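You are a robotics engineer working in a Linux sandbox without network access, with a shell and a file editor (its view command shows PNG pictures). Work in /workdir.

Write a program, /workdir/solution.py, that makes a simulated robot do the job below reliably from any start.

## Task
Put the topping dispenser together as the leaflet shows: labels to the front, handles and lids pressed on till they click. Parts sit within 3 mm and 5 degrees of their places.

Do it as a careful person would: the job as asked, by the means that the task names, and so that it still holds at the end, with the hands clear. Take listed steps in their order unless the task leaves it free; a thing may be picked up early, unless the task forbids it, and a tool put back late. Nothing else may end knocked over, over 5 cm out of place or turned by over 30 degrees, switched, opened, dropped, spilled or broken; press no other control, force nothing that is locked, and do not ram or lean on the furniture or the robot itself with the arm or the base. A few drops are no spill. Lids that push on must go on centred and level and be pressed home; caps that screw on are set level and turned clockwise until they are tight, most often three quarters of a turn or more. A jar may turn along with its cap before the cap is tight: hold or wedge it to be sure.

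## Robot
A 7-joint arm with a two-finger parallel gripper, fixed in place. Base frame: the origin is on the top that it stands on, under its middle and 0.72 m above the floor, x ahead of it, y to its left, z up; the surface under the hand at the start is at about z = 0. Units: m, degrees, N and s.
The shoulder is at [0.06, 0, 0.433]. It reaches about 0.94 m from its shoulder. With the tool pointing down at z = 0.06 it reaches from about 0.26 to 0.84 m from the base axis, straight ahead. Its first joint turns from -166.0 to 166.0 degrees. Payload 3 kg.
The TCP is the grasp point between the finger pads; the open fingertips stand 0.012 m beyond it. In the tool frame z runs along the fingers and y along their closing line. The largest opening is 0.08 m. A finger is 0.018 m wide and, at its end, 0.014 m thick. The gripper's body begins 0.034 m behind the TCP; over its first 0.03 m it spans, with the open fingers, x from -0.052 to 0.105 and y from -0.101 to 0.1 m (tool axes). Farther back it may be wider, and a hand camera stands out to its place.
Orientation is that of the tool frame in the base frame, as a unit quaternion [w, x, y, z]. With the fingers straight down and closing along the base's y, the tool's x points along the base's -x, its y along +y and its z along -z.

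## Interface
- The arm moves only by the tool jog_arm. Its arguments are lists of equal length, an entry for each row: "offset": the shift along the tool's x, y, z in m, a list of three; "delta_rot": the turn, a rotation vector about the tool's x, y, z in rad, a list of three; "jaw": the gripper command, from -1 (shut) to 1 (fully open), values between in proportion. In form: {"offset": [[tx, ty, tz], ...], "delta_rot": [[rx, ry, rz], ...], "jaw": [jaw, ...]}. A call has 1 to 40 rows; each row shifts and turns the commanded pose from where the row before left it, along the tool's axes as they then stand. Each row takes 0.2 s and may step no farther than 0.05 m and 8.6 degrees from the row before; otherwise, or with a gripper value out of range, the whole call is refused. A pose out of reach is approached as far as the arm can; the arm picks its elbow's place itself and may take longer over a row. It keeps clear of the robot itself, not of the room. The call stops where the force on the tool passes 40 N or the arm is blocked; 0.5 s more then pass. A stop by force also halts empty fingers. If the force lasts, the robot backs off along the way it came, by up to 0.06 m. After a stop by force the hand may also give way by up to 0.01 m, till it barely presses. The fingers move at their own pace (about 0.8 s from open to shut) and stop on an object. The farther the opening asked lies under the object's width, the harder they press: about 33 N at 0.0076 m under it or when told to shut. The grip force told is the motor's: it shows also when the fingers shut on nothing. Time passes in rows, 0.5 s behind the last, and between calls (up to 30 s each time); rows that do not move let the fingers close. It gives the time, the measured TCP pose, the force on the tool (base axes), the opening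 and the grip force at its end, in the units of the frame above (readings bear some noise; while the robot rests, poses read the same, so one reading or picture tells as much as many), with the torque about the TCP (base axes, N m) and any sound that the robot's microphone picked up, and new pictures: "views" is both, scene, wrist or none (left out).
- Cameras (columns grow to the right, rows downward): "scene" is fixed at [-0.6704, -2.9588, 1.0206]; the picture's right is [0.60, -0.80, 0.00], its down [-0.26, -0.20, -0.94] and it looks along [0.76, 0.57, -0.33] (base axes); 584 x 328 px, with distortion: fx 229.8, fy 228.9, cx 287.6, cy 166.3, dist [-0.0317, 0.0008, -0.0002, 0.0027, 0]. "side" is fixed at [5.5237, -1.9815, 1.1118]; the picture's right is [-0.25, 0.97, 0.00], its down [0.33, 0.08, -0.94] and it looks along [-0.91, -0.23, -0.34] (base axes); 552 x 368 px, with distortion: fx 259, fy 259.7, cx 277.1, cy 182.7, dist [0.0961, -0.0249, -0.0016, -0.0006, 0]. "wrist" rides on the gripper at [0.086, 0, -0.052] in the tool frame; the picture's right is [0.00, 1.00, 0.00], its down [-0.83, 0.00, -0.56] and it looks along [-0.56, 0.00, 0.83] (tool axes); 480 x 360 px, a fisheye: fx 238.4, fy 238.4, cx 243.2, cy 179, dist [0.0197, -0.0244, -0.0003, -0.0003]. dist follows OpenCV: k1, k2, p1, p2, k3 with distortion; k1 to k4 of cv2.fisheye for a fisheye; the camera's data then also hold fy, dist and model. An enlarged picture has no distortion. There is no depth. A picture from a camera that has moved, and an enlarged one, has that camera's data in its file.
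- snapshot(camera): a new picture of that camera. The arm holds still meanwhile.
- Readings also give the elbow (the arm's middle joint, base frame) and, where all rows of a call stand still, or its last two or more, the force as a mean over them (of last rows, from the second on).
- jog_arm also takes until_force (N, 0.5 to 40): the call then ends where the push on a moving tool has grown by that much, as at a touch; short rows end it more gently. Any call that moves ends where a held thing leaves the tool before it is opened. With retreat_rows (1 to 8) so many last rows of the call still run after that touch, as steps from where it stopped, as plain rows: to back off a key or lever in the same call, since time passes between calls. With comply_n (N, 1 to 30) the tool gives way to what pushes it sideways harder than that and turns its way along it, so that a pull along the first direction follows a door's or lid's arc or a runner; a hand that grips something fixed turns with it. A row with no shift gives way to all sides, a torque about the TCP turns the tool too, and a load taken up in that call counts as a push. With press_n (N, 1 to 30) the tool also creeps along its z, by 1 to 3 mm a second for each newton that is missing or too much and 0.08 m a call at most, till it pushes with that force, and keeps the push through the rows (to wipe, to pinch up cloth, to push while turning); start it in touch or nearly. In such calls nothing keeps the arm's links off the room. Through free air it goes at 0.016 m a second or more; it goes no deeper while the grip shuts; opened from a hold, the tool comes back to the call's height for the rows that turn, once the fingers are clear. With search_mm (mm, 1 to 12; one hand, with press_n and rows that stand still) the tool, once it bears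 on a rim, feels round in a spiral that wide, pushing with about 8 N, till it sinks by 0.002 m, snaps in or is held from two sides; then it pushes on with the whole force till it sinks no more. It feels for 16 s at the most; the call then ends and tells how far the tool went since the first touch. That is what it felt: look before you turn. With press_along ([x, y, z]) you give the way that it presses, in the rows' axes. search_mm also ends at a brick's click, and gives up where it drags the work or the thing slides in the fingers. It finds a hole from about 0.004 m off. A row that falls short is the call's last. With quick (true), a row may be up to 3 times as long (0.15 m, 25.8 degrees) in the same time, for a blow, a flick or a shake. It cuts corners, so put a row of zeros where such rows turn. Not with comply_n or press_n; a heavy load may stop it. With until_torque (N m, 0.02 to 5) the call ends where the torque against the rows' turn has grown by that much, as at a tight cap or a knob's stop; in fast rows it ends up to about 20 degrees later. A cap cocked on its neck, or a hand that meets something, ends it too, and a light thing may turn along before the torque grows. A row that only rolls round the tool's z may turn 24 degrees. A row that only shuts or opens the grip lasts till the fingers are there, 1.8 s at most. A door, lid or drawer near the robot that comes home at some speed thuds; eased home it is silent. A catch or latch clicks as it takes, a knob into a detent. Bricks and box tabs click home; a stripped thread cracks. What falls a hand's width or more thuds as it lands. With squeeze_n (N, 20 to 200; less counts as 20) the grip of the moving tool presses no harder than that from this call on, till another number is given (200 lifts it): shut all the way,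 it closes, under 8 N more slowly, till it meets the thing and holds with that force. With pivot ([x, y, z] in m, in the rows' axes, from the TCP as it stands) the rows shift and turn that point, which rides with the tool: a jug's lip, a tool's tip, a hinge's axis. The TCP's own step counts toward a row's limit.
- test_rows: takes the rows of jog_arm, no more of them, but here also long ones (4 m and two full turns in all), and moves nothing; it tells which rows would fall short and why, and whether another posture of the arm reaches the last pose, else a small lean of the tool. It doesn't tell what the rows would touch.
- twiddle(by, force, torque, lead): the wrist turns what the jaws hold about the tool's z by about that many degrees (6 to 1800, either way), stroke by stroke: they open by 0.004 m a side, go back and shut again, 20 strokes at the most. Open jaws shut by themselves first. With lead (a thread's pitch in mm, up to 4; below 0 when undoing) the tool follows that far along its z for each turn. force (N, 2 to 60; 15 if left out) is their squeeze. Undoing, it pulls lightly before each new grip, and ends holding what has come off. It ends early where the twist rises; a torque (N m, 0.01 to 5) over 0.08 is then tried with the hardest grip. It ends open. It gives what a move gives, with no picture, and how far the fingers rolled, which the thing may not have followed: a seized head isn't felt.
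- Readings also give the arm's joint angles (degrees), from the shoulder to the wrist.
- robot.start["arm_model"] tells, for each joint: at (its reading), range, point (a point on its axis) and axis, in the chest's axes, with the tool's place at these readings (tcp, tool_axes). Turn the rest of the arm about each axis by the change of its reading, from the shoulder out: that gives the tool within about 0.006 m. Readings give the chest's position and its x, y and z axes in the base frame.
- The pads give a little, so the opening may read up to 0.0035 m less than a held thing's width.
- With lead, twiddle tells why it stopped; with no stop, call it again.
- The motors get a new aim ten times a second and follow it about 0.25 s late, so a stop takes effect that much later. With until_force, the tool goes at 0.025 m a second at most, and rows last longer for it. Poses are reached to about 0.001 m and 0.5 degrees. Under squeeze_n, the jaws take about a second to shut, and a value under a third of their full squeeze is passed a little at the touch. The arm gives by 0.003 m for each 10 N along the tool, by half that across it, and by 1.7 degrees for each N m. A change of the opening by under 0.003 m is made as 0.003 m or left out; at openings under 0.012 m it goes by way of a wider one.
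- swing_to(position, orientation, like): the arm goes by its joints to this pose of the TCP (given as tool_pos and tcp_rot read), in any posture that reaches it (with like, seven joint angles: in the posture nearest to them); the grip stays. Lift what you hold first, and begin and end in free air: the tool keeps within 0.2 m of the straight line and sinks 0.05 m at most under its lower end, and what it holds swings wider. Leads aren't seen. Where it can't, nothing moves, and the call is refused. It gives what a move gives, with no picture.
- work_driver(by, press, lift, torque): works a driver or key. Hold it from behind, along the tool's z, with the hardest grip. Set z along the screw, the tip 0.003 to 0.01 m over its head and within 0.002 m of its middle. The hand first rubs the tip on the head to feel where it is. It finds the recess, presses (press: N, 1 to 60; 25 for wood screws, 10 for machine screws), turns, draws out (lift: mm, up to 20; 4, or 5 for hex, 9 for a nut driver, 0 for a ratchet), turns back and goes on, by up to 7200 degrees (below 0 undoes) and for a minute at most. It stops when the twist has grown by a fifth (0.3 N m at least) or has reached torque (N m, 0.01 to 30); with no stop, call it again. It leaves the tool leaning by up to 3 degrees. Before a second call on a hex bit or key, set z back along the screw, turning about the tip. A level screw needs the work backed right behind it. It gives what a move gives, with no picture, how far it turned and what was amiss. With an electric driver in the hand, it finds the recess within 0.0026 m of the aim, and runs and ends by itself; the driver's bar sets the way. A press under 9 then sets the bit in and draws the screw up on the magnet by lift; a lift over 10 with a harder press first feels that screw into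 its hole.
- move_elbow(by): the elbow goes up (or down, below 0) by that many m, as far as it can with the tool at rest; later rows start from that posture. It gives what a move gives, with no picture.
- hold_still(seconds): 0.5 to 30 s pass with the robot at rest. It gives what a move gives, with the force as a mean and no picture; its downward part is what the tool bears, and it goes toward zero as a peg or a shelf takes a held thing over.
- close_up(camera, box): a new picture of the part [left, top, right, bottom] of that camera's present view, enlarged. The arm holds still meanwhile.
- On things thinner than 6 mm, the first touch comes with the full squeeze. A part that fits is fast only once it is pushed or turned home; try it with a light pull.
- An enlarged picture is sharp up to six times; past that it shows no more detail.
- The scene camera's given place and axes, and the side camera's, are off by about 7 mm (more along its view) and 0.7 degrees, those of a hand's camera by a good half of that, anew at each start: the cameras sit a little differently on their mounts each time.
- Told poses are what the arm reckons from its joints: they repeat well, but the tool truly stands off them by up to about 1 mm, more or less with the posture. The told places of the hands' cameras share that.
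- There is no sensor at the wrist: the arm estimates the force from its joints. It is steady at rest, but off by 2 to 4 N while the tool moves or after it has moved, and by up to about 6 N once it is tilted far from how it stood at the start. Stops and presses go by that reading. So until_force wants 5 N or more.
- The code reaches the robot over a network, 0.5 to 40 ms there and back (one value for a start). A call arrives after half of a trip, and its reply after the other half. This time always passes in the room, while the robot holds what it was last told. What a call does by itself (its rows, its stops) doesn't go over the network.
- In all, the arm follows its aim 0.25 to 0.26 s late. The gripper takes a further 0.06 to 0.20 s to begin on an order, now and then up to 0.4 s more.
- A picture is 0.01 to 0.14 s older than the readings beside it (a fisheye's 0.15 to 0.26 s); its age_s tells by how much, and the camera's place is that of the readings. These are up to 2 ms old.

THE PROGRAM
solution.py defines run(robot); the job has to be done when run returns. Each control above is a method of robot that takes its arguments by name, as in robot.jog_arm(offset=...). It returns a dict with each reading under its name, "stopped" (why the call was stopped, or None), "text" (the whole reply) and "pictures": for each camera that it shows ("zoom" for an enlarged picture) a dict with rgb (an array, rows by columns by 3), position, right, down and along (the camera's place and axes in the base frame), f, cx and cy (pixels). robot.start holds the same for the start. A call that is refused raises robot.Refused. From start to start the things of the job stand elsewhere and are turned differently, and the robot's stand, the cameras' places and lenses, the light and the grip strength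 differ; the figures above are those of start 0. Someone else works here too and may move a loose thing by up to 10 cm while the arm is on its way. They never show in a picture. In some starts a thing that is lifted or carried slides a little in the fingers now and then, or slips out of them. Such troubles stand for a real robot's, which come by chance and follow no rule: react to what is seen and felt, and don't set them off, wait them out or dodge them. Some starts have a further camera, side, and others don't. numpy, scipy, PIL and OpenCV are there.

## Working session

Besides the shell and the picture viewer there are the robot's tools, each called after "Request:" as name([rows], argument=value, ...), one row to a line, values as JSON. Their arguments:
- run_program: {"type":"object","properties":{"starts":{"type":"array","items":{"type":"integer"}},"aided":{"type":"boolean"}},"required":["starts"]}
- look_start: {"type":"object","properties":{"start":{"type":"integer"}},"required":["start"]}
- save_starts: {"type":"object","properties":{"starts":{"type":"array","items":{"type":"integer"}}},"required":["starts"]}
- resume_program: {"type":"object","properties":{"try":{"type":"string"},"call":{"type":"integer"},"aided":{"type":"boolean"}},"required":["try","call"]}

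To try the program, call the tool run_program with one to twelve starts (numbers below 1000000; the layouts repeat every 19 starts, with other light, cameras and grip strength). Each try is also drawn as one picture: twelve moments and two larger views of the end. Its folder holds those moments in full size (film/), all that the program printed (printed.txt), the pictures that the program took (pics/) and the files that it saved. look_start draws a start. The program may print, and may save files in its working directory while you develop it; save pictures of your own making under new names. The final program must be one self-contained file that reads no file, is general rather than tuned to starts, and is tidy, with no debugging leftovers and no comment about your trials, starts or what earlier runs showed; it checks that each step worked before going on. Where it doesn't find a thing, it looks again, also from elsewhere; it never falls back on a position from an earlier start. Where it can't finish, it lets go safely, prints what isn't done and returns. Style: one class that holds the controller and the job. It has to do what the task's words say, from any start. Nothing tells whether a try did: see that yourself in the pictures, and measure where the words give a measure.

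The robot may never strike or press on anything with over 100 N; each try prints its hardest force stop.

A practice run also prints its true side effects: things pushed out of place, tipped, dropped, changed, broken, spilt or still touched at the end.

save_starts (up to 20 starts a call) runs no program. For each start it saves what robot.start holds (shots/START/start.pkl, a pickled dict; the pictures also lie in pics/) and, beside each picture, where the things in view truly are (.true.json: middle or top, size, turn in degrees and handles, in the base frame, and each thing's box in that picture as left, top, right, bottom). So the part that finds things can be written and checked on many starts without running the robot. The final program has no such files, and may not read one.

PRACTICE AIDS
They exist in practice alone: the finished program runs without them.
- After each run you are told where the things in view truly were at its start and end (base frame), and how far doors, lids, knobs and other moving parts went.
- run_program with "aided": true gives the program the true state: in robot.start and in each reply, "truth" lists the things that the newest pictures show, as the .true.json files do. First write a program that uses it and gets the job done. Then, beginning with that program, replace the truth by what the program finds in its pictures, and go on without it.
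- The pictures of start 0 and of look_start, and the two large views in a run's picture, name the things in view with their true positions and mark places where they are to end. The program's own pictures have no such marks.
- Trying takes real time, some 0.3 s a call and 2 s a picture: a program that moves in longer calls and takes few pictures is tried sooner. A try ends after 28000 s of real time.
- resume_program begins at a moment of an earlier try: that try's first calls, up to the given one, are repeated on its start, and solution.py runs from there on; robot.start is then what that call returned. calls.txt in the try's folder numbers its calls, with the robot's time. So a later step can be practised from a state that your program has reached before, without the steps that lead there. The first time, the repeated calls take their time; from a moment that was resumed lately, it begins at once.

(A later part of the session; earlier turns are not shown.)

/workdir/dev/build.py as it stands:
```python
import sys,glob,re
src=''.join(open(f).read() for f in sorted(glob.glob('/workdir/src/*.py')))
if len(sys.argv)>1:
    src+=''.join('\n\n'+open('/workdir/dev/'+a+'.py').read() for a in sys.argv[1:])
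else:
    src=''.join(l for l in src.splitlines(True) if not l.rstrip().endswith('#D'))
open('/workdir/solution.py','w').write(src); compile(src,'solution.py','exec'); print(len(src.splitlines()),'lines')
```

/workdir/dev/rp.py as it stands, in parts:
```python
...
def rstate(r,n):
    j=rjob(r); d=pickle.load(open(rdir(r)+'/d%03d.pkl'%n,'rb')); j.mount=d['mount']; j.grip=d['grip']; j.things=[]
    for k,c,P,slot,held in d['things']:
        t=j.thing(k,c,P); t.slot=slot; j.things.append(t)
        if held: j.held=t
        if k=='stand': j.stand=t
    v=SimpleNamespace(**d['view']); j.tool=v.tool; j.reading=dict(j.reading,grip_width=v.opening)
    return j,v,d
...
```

```bash
cd /workdir/dev; export OMP_NUM_THREADS=1; cp -r ../src ../bak/src_ctx14; python3 - <<'E'
from rp import *
for n in range(1,74):
    try: j,_,d=rstate('045_1004',n)
    except Exception as e: print(n,e); continue
    if sum(t.slot is not None for t in j.things)>=6 and not j.held: print(n,[(t.kind,t.slot) for t in j.things]); break
E
tail -5 ../runs/044_start1004/calls.txt | cut -c1-200; cat ../runs/044_start1004/printed.txt | tail; cat ../src/j_act.py
```

```text
46 [('robot', None), ('stand', None), ('leaflet', None), ('hopper', None), ('hopper', None), ('wheel', 1), ('wheel', 0), ('chute', 0), ('chute', 1), ('lid', None), ('lid', None), ('handle', 0), ('handle', 1)]
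475 882.0 s swing_to
476 883.0 s jog_arm
477 883.0 s close_up
478 895.0 s swing_to
479 896.0 s jog_arm
Stopped: there is no way to take a hopper and fit it
Not fitted: left hopper, right hopper, left lid, right lid

    # --------------------------------------------------------------- handling

    def feel(self, goal, force=8, step=0.004):
        """Goes straight toward the goal until something resists. False if something did."""
        free = self.jog(self.line(self.tool, goal, step), rest=2, until_force=force)
        if self.held and not self.holding():
            raise RuntimeError(f"the {self.held.kind} slipped out of the fingers")
        return free

    def holding(self):
        return self.held is not None and self.reading["grip_width"] > self.width - 4 * MM

    def take(self, part, grasp):
        """Takes hold of a loose part and lifts it clear."""
        self.set_jaw(grasp.opening)
        self.go(self.shift(z=0.08) @ part.pose @ np.linalg.inv(grasp.grip))
        self.look_again(part)
        tool = part.pose @ np.linalg.inv(grasp.grip)
        if not (self.settle(self.shift(z=0.08) @ tool, 2 * MM) and self.feel(tool, step=0.005)
                and self.settle(tool, 0.6 * MM)):
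            self.log("unsettled", self.delta(tool, self.tool), np.degrees(self.angles), self.force, self.reading["text"][:300])  #D
            raise RuntimeError(f"the hand can't get down to the {part.kind}")
        self.look_again(part)
        distance, angle = self.gap(part.pose, tool @ grasp.grip)
        if distance > 5 * MM or angle > 10:
            raise RuntimeError(f"the {part.kind} has moved")
        self.set_jaw(0)
        self.log("width", self.reading["grip_width"], self.force)  #D
        trouble = f"the fingers missed the {part.kind}"
        if abs(self.reading["grip_width"] - grasp.width + 0.7 * MM) < 3.5 * MM:
            self.held, self.width, self.returns = part, grasp.width, 0
            self.grip = self.first_grip = grasp.grip
            lifts = [self.shift(z=up) for up in np.arange(0.02, 0.1, 0.01)]
            if self.feel(lifts[np.argmax(self.room_round(part, lifts) > 0)] @ tool, 12, 0.005):
                return
            self.feel(tool)
            trouble = f"the {part.kind} is caught"
        self.let_go(grasp.opening)
        self.forget(part)
        raise RuntimeError(trouble)

    def shove(self, plan):
        """Moves a loose part along the table with the shut fingers: from behind, or by pressing on it lightly."""
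        part = plan.part
        self.set_jaw(0.02)
        self.go(self.shift(z=0.08) @ plan.tool)
        self.look_again(part)
        self.set_jaw(0)
        self.shoves.append(plan)
        tool = self.shift(*self.middle(part) - plan.place) @ plan.tool
        there = self.feel(self.shift(z=0.01 * plan.dragging) @ tool, step=0.005)
        if there and plan.dragging and not self.feel(self.shift(z=-8 * MM) @ tool, 6, 0.002):
            self.move([self.shift(z=-1.2 * MM) @ self.tool], rest=3)
        self.log("shoving", there, plan.dragging, plan.way, self.delta(tool, self.tool), self.force, self.truth(part))  #D
        moved = there and self.feel(self.shift(*plan.way) @ self.tool, 8 + 2 * plan.dragging, 0.005)
        self.forget(part)
        if not moved:
            raise RuntimeError(f"the {part.kind} can't be pushed")
        part.pose = self.shift(*plan.way / 2) @ part.pose
        self.move([self.shift(*-0.05 * plan.way + (0, 0, 4 * MM)) @ self.tool])
        self.rise(0.06)

    def let_go(self, opening, rest=0):
        """Opens the fingers and lifts the hand off the part."""
        self.held = None
        self.set_jaw(opening)
        self.move([], rest)
        self.rise(0.06)

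    def held_outline(self):
        return self.outline(self.thing(self.held.kind, None, self.tool @ self.grip), 0.008)

    def put_down(self, tool):
        """Sets the held part on the table, with the hand at about that pose."""
        part = self.held
        self.go(self.shift(z=0.03) @ tool)
        view = self.close_up(self.held_outline())
        self.measure_grip(view)
        self.show("put", view, [(part.kind, self.tool @ self.grip)])  #D
        if part.kind not in ("wheel", "handle") and (tool @ self.grip)[2, 2] > 0.95:
            tool = self.rested(part.kind, tool @ self.grip) @ np.linalg.inv(self.grip)
        tool = self.shift(z=-self.apply(tool @ self.grip, self.shapes[part.kind].corners)[:, 2].min()) @ tool
        self.settle(self.shift(z=0.02) @ tool, MM)
        self.feel(self.shift(z=-MM) @ tool, 6, 0.003)
        self.log("put", part.kind, self.delta(tool, self.tool), self.force)  #D
        part.pose, part.leaning, part.new = self.rested(part.kind, self.tool @ self.grip), False, False
        self.let_go(self.width + 0.008, 3)

    def way(self):
        """The direction in which the held part goes home."""
        return self.stand.pose[:3, :3] @ self.PARTS[self.held.kind].way

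    def before(self, tool, back):
        """The tool's pose with the held part drawn out of its place and that many mm farther."""
        return self.shift(*-self.way() * (self.PARTS[self.held.kind].depth + back) * MM) @ tool

    def short(self, tool):
        return (tool[:3, 3] - self.tool[:3, 3]) @ self.way()

    def align(self, slot, like, back):
        """Brings the held part before its place, by a picture that shows both.

        Returns the tool's pose with the part home.
        """
        part = self.held
        mate = self.mate("wheel" if part.kind == "handle" else part.kind, slot)
        target = self.thing(part.kind, None, self.goal(part.kind, slot))
        beside = self.outline(mate, 0.005) if part.kind == "handle" else self.outline(target, 0.02)
        view = self.close_up(np.vstack([self.held_outline(), beside]))
        self.measure_grip(view)
        self.show("align", view, [(part.kind, self.tool @ self.grip), (mate.kind, mate.pose)])  #D
        self.measure_mate(mate, view, part.kind != "handle")
        tool = self.goal(part.kind, slot, like @ self.grip) @ np.linalg.inv(self.grip)
        if min(self.separation(self.hand_at([tool], self.width), thing)[0] for thing in self.others()) < -2 * MM:
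            raise RuntimeError(f"the {part.kind} has slid too far in the fingers")
        self.settle(self.before(tool, back))
        if self.gap(self.tool, self.before(tool, back))[0] > MM: self.log("unsettled", self.delta(self.before(tool, back), self.tool), np.degrees(self.angles))  #D
        if self.gap(self.tool, self.before(tool, back))[0] > 4 * MM:
            raise RuntimeError("the arm can't get there")
        return tool

    def push_in(self, tool):
        """Lowers the held part into its place. False if it didn't get there."""
        self.feel(self.shift(*self.way() * 4 * MM) @ tool, 8, 0.002)
        self.log("push", self.short(tool) * 1000, self.delta(tool, self.tool, self.stand.pose), self.force, self.truth(self.held, self.tool @ self.grip, True))  #D
        return self.short(tool) < min(0.45 * self.PARTS[self.held.kind].depth, 6) * MM

    def press(self, limit, count):
        """Presses on step by step, up to the limit (N), until there is a click. False if none came."""
        for _ in range(count):
            if "snap" in self.heard or -self.force @ self.way() > limit:
                break
            stopped = not self.jog([self.shift(*self.way() * 1.5 * MM) @ self.tool], rest=3)
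            self.log("press", self.force)  #D
            if stopped:
                break
        return "snap" in self.heard

    def push_handle(self, tool):
        """Presses the held handle onto its shaft, which slides back by its play, and draws that forward again.

        If it sticks, it is pressed anew a little higher, since the shaft can give way upward only.
        """
        home, lift = self.shift(*self.way() * self.PLAY) @ tool, self.shift(z=0.4 * MM)
        for _ in range(4):
            self.feel(self.shift(*self.way() * 2 * MM) @ home, 7, 0.002)
            self.log("push", self.short(home) * 1000, self.delta(home, self.tool, self.stand.pose), self.force, self.heard, self.truth(self.held, self.tool @ self.grip, True))  #D
            if "snap" in self.heard or self.short(home) < 5 * MM or -self.force @ self.way() > 5:
                break
            home = lift @ home
            self.move([lift @ self.tool])
        clicked = "snap" in self.heard or self.short(home) < 5 * MM and self.press(11, 3)
        if clicked:
            self.settle(tool)
        return clicked

    def push_lid(self, tool):
        """Presses the held lid onto its hopper; if it sticks half way in, it is let fall level first."""
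        self.push_in(tool)
        if 2.5 * MM < self.short(tool) < 5 * MM:
            self.set_jaw(self.width + 0.005)
            self.set_jaw(0)
        clicked = self.short(tool) < 5 * MM and self.press(45, 18)
        self.jog([self.shift(z=self.GIVE * max(0, self.force[2])) @ self.tool], rest=3)
        return clicked

    def seat(self, plan):
        """Fits the held part into its slot and lets go of it."""
        part = self.held
        push = {"handle": self.push_handle, "lid": self.push_lid}.get(part.kind, self.push_in)
        self.go(self.before(plan.tool, plan.standoff))
        self.align(plan.slot, plan.tool, 5)
        for _ in range(4):
            tool = self.align(plan.slot, plan.tool, 2)
            self.heard = ""
            if push(tool):
                break
            self.move(self.line(self.tool, self.before(tool, 8), 0.004), rest=3)
        else:
            raise RuntimeError(f"the {part.kind} doesn't go in")
        part.slot = plan.slot
        part.pose = self.goal(part.kind, plan.slot)
        self.let_go(self.width + 0.01)
        if not self.sits(part, 0.35):
            self.forget(part)
            raise RuntimeError(f"the {part.kind} hasn't stayed in its place")

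    # -------------------------------------------------------------------- job

    def recover(self):
        """Frees the hand after a move has failed, and notes the pose that was tried; a part that it holds goes back."""
        self.jog([], rest=6)
        if self.held and self.reading["grip_width"] < 2.5 * MM:
            self.log("DROPPED", self.held.kind, (self.tool @ self.grip)[:3, 3], self.truth(self.held, self.tool @ self.grip))  #D
            self.held.pose = self.tool @ self.grip
            self.forget(self.held)
            self.held = None
            self.set_jaw(0.014)
        elif self.tried is not None:
            self.failed.append(self.tried)
        self.tried = None
        self.rise(0.06)
        if self.held:
            self.put_back()

    def put_back(self):
        """Returns the held part to the table; from high up and by feel if it isn't sure how that hangs."""
        part, self.returns = self.held, self.returns + 1
        if self.returns == 1 and self.holding() and self.measure_grip(self.close_up(self.held_outline())):
            self.put_down(self.refuge)
            return
        self.log("HANGING", self.held.kind, self.reading["grip_width"], self.returns)  #D
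        self.width = self.reading["grip_width"]
        if self.returns < 4 and not self.fly(self.shift(z=0.08) @ self.refuge):
            raise RuntimeError("the arm can't get there")
        lowered = self.shift(z=self.refuge[2, 3] - self.tool[2, 3]) @ self.tool
        self.jog(self.line(self.tool, lowered, 0.004), until_force=6)
        part.pose = self.tool @ self.grip
        self.forget(part)
        self.let_go(min(0.08, self.width + 0.02))

    def start_over(self, kind, count):
        """There is no way on with the parts as they are mapped: they are looked for anew, but only a few times."""
        trouble = f"there is no way to take a {kind} and fit it"
        if count > 3:
            raise LookupError(trouble)
        for part in self.loose(kind):
            self.forget(part)
        raise RuntimeError(trouble)

    def advance(self, plan):
        """Makes the planned move."""
        self.log("PLAN", plan.part.kind, plan.slot, "fit" if plan.slot is not None else "move", plan.grasp.tilt if plan.grasp else "SHOVE", plan.cost, self.to_polar(plan.tool))  #D
        if plan.grasp is None:
            self.tried = plan.tool
            self.shove(plan)
            return
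        self.tried = plan.part.pose @ np.linalg.inv(plan.grasp.grip)
        self.refuge = plan.tool if plan.part.leaning else self.tried
        self.take(plan.part, plan.grasp)
        self.tried = plan.tool
        if plan.slot is None:
            self.put_down(plan.tool)
        else:
            self.seat(plan)

    def install(self, kind, slot):
        """Gets a part of the kind into the slot, clearing the way for it and trying again as needed.

        After a few mishaps the earlier steps are looked over; False if one of them is in doubt.
        """
        trouble, mishaps, dead_ends = None, 0, itertools.count(1)
        if self.missing(kind):
            self.searches = len(self.ROUNDS)
        for _ in range(24):
            try:
                if trouble:
                    self.recover()
                trouble = self.tried = None
                self.survey()
                if self.fitted(kind, slot):
                    return True
                if mishaps >= 2:
                    mishaps = 0
                    if not self.inspect(self.LOOSE_FITS, 0.5):
                        return False
                plan = self.plan(kind, slot)
                if plan is None:
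                    self.start_over(kind, next(dead_ends))
                self.advance(plan)
            except RuntimeError as error:
                self.log("ERROR", kind, slot, error)  #D
                trouble, mishaps = error, mishaps + 1
        if not self.fitted(kind, slot):
            raise trouble or RuntimeError(f"no {kind} could be brought into place")
        return True

    def withdraw(self):
        """Lets go of what is still held, on the table, and lifts the hand clear."""
        for _ in range(6):
            try:
                if self.held:
                    self.recover()
                above = self.shift(z=max(0.02, 0.42 - self.tool[2, 3])) @ self.tool
                if self.fly(above) or self.fly(self.from_polar([0.4, self.to_polar(self.tool)[1], 0.42, 0, 0, 0])):
                    return
            except RuntimeError as error:
                print("While withdrawing:", error)

    def inspect(self, kinds, least):
        """Looks from the front at the fitted parts of those kinds that have nothing on them.

        False if one isn't seen in its place; it then no longer counts as fitted.
        """
        mates = [self.mate(part.kind, part.slot) for part in self.assembled()]
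        parts = [part for part in self.assembled() if part.kind in kinds and not any(part is mate for mate in mates)]
        front = self.stand.pose @ self.shift(0, -0.06, 0.15)
        self.log("INSPECT", [part.kind for part in parts])  #D
        if parts and self.face(front[:3, 3], tilt=25, skip=self.assembled(), normal=-front[:3, 1]):
            self.measure_mate(self.stand, self.close_up(self.outline(self.stand, 0.02)), True)
        for part in parts:
            if not self.sits(part, least):
                self.forget(part)
                return False
        return True

    def run(self):
        try:
            self.survey()
            slots = sorted((0, 1), key=lambda slot: self.to_polar(self.goal("chute", slot) @ self.DOWN)[0])
            for _ in range(5):
                if all(self.install(kind, slot) for kind, slot in itertools.product(self.PARTS, slots)):
                    break
            self.inspect(self.PARTS, 0.3)
        except (LookupError, RuntimeError) as error:
            print("Stopped:", error)
        self.withdraw()
        undone = [f"{self.SIDES[slot]} {kind}" for kind in self.PARTS for slot in (0, 1) if not self.fitted(kind, slot)]
        print("Not fitted: " + ", ".join(undone) if undone else "The dispenser is put together.")


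def run(robot):
    DispenserJob(robot).run()
```

```bash
cd /workdir/dev; export OMP_NUM_THREADS=1; python3 mkres.py 045_1004 46; cd ..; python3 dev/build.py dbg res; ls -la solution.py
```

```text
[('robot', None), ('stand', None), ('leaflet', None), ('wheel', 1), ('wheel', 0), ('chute', 0), ('chute', 1), ('handle', 0), ('handle', 1)]
2387 lines
-rw-r--r-- 1 agent agent 149370 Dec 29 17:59 solution.py
```

Request:
resume_program(try="044_start1004", call=479, aided=true)

```text
start 1004: the program ran to its end; ended at 1547 s after 376 calls; force stops 0; side effects: none; picture: runs/052_start1004/film.png
truly, at the start (base frame, m): dispenser stand middle [0.276, 0.251, 0.053], turned 178.0 degrees; chute middle [0.273, 0.03, 0.042], turned -175.0 degrees; paddle wheel middle [0.464, 0.018, 0.018], turned -159.0 degrees; green hopper middle [0.317, 0.382, 0.048], turned -49.0 degrees; chute middle [0.448, 0.629, 0.042], turned -49.0 degrees; paddle wheel middle [0.444, 0.405, 0.018], turned 179.0 degrees; orange hopper middle [0.341, 0.12, 0.048], turned -143.0 degrees; dispenser handle middle [0.499, 0.155, 0.01], turned 98.0 degrees; hopper lid middle [0.388, -0.082, 0.013], turned 165.0 degrees; dispenser handle middle [0.474, 0.263, 0.01], turned 42.0 degrees; hopper lid middle [0.487, 0.517, 0.013], turned 92.0 degrees
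truly, at the end (base frame, m): dispenser stand middle [0.276, 0.251, 0.053], turned 178.0 degrees; chute middle [0.326, 0.247, 0.119], turned -2.0 degrees; green hopper middle [0.327, 0.247, 0.199], turned 178.0 degrees; chute middle [0.226, 0.25, 0.119], turned 178.0 degrees; orange hopper middle [0.226, 0.25, 0.199], turned 178.0 degrees; dispenser handle middle [0.228, 0.293, 0.13], turned -2.0 degrees; hopper lid middle [0.226, 0.25, 0.252], turned -92.0 degrees; dispenser handle middle [0.328, 0.29, 0.13], turned -2.0 degrees; hopper lid middle [0.327, 0.247, 0.252], turned -92.0 degrees
truly, parts that move: breakfast box front wall turns from 90 (shut) to 0 (open) degrees: 0 at the start, 0 to 0 on the way, 0 at the end; breakfast box lid turns from 90 (shut) to 0 (open) degrees: -0 at the start, -0 to -0 on the way, -0 at the end; breakfast box left inner wall turns from 90 (shut) to 0 (open) degrees: 0 at the start, 0 to 0 on the way, 0 at the end; breakfast box left wall top turns from 90 (shut) to 0 (open) degrees: 0 at the start, 0 to 0 on the way, 0 at the end; breakfast box left front ear turns from 90 (shut) to 0 (open) degrees: -0 at the start, -0 to -0 on the way, -0 at the end; breakfast box left outer wall turns from 90 (shut) to 0 (open) degrees: -0 at the start, -0 to -0 on the way, -0 at the end
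The dispenser is put together.
```

```bash
cd /workdir; grep -E "PLAN|shoving|ERROR|DROPPED" runs/052_start1004/log.txt | cut -c1-170 | head -40; ls runs | tail -3
```

```text
 723  947 PLAN hopper None move SHOVE -6.13 [0.186 36.79 0.072 -84.12 -14.95 61.26]
 735  967 shoving True True [0.041 -0.044 0] [-0.6 -0.3 -1.00 0.2 -0.2 0] [1.96 0.64 7.06] T[1.50 -0.9 0] y-155.9 t90
 779 1000 PLAN hopper None move 25 48.25 [0.253 9.43 0.028 -69.43 0 24.00]
 830 1046 PLAN hopper None move 25 257.91 [0.4 10.22 0.028 49.78 0 25.00]
 874 1086 PLAN hopper None move 36 76.19 [0.355 14.38 0.08 105.61 0 -54.00]
 948 1152 PLAN hopper 1 fit -20 10.09 [0.301 56.16 0.231 121.93 -0 -20.00]
 966 1175 ERROR hopper 1 the arm was stopped
 966 1177 DROPPED hopper [0.291 0.131 0.134] T[-28.20 -241.40 132.40] y-164.6 t0
1025 1235 PLAN hopper None move -25 66.39 [0.243 17.29 0.08 -77.29 -0 65.00]
1062 1290 PLAN hopper 1 fit 40 20.02 [0.301 56.16 0.231 31.93 -0 40.00]
1156 1361 PLAN hopper 0 fit 30 23.38 [0.364 42.78 0.231 -44.67 -0 30.00]
1209 1410 PLAN lid 1 fit 10 25.61 [0.3 56.08 0.266 -42.79 0 10.00]
1276 1471 PLAN lid 0 fit 0 20.31 [0.364 42.61 0.265 150.62 0 -0]
050_start17
051_start1013
052_start1004
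```

View /workdir/runs/052_start1004/film.png

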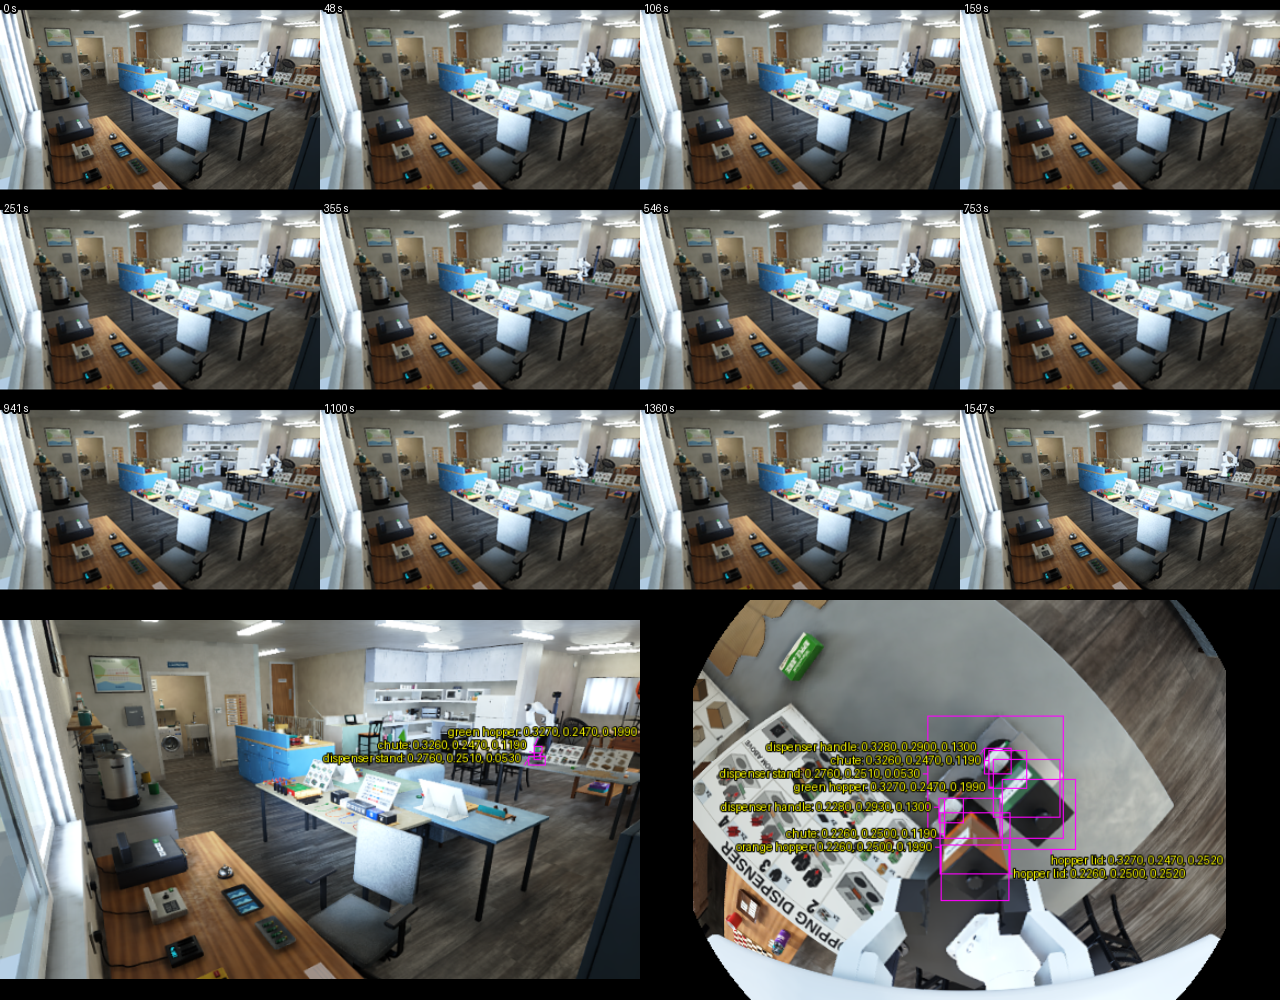

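```bash
cd /workdir; python3 dev/build.py; awk 'length>120{print FILENAME": "FNR": "length}' solution.py; python3 - <<'E'
import re,ast
s=open('/workdir/solution.py').read()
t=ast.parse(s)
print([type(n).__name__+':'+getattr(n,'name','') for n in t.body])
for c in t.body:
    if isinstance(c,ast.ClassDef):
        for f in c.body:
            if isinstance(f,ast.FunctionDef) and len(re.findall(r'\b'+f.name+r'\b',s))<2: print('unused',f.name)
            if isinstance(f,ast.Assign):
                for tg in f.targets:
                    for n in ast.walk(tg):
                        if isinstance(n,ast.Name) and len(re.findall(r'\b'+n.id+r'\b',s))<2: print('unused const',n.id)
E
python3 -m pyflakes solution.py 2>&1 | head; grep -nE "self\.(log|show|truth)|open\(|pickle|#D" solution.py | head; cat src/a_head.py src/b_init.py
```

```text
2267 lines
['Expr:', 'Import:', 'ImportFrom:', 'Import:', 'Import:', 'ImportFrom:', 'ImportFrom:', 'ImportFrom:', 'ImportFrom:', 'ImportFrom:', 'Assign:', 'ClassDef:DispenserJob', 'FunctionDef:run']
unused __init__
python3.13: No module named pyflakes
754:            if thing.colour == colour and self.showing([view], self.middle(thing)):
1152:            seen = self.showing(views, self.apply(pose, shape.middle))
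1207:        seen = self.showing(views, self.middle(part), screens)
1322:                    seen = self.showing(views, place, screens)
"""Assembles the topping dispenser with one arm and its wrist camera."""
import itertools
from types import SimpleNamespace

import cv2
import numpy as np
from scipy import ndimage
from scipy.sparse.csgraph import dijkstra
from scipy.spatial import ConvexHull
from scipy.spatial.distance import cdist
from scipy.spatial.transform import Rotation

MM = 0.001


class DispenserJob:
    """Controller and job. Poses are 4x4 matrices in the base frame, in metres and degrees."""

    CELL = 0.004
    CREEP = 0.015
    BLOCKED = 150
    PLAY = 2.2 * MM
    GIVE = 0.3 * MM
    FRICTION = 0.3
    SIDES = ("left", "right")
    LOOSE_FITS = ("chute", "wheel", "hopper")
    ROUNDS = ((0.36, 0), (0.46, -20), (0.3, 20))
    DOWN = np.diag([-1.0, 1.0, -1.0, 1.0])
    LENS = np.array([[0.0, -0.8270, -0.5622, 0.086],
                     [1.0, 0.0, 0.0, 0.0],
                     [0.0, -0.5622, 0.8270, -0.052],
                     [0.0, 0.0, 0.0, 1.0]])

    # Boxes round the forearm: limits from the wrist along its axis, toward the elbow and across both.
    FOREARM = MM * np.array([((-58, 100), (-50, 50), (-50, 50)), ((100, 120), (-42, 130), (-42, 42)),
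                             ((120, 134), (-32, 60), (-32, 32)), ((-62, 100), (50, 350), (-60, 60))])
    # Boxes round each kind of thing: x, y and z limits in mm, and a turn about x in degrees.
    BOUNDS = {
        "stand": [(-105, 105, -40, 63, 0, 105, 0), (-105, 105, -63, 63, 0, 9, 0)],
        "leaflet": [(-212, 212, -86, -76, -48, 260, -30), (-212, 212, 0, 97, 0, 160, 0)],
        "robot": [(-260, 88, -126, 216, 0, 101, 0), (-255, -185, 130, 200, 100, 900, 0),
                  (-170, 98, -45, 45, 100, 520, 0), (-170, 78, -78, 78, 100, 520, 0),
                  (-170, 45, -108, 108, 100, 520, 0)],
        "chute": [(-28, 28, -28, 28, 28, 84, 0), (-22, 22, -22, 22, 0, 28, 0)],
        "wheel": [(-20, 20, -16, 30, -18, 18, 0), (-6, 6, -39, 39, -6, 6, 0)],
        "handle": [(-16, 16, -10, 10, -16, 16, 0)],
        "hopper": [(-28, 28, -28, 28, 0, 95, 0)],
        "lid": [(-28, 28, -28, 28, 0, 10, 0), (-9, 9, -9, 9, 10, 26, 0)],
    }
    # The parts in the leaflet's order. onto, place (mm), way and depth (mm) tell what each goes onto,
    # where, from which side and how far in. twins gives the axis and the step (degrees) of the turns
    # that leave it the same. patch is the height and radius (mm) of its patch of colour. rests lists
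    # which of its directions may point up on the table: the first as it is to be fitted.
    PARTS = {
        "chute": SimpleNamespace(
            colours=("black", "black"), onto="stand", place=(0, 2.65, 77), way=(0, 0, -1), depth=28,
            twins=("z", 180), patch=(48, 34),
            rests=[(0, 0, 1), (1, 0, 0), (0, 1, 0), (0, 0, -1), (0.945, 0, 0.326), (0, 0.945, 0.326)]),
        "wheel": SimpleNamespace(
            colours=("red", "red"), onto="chute", place=(0, -7, 53), way=(0, 0, -1), depth=49,
            twins=("y", 1), patch=(18, 24), rests=[(0, 0, 1)]),
        "handle": SimpleNamespace(
            colours=("white", "white"), onto="wheel", place=(0, -36.3, 0), way=(0, 1, 0), depth=13,
            twins=("y", 1), patch=(12, 17), rests=[(0, 0, 1), (0, -1, 0), (0, 1, 0)]),
        "hopper": SimpleNamespace(
            colours=("green", "orange"), onto="chute", place=(0, 0, 74), way=(0, 0, -1), depth=10,
            twins=("z", 360), patch=(50, 36), rests=[(0, 0, 1), (1, 0, 0), (0, 0, -1)]),
        "lid": SimpleNamespace(
            colours=("black", "black"), onto="hopper", place=(0, 0, 88), way=(0, 0, -1), depth=7,
            twins=("z", 90), patch=(10, 32), rests=[(0, 0, 1), (0, 0, -1), (0.58, 0, -0.815)]),
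    }

    def __init__(self, robot):
        self.robot = robot
        self.heard = ""
        self.jaw = 1.0
        self.note(robot.start)
        arm = robot.start["arm_model"]
        chest = np.array(robot.start["chest position"])
        self.joint_points = np.array(arm["point"]) + chest
        self.joint_axes = np.array(arm["axis"]) / np.linalg.norm(arm["axis"], axis=1, keepdims=True)
        self.joint_zero = np.radians(arm["at"])
        self.joint_range = np.radians(np.array(arm["range"]) + (1, -1))
        self.tool_zero = self.tool.copy()
        self.shoulder = self.joint_points[1]
        self.wide = self.read_picture(robot.start["pictures"]["wrist"])
        self.mount = np.eye(4)

        self.shapes = self.make_shapes()
        self.stand = self.thing("stand", None, self.shift(z=-1.0))
        self.stand_known = False
        self.things = [self.thing("robot", None, self.shift(*self.shoulder[:2])), self.stand]
        self.held = None
        self.grip = self.first_grip = None
        self.width = 0.0
        self.refuge = None
        self.returns = 0
        self.rounds = itertools.cycle(self.ROUNDS)
        self.colours = self.PARTS["hopper"].colours
        self.table = list(self.block((-0.05, 0.05), (-0.05, 0.05), [0])[:, :2])
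        self.lost = None
        self.searches = len(self.ROUNDS)
        self.tried = None
        self.failed = []
        self.shoves = []
        self.random = np.random.default_rng(0)

    @staticmethod
    def thing(kind, colour, pose, slot=None):
        """A thing on the map. fronts lists the turns about z that may bring its label to the front; it is
        leaning if it lies on something, and new until the place where it lies is known to have room."""
        fronts = [0, 90, 180, 270] if kind == "hopper" else [0]
        return SimpleNamespace(kind=kind, colour=colour, pose=pose, slot=slot, fronts=fronts, leaning=False, new=True)
```

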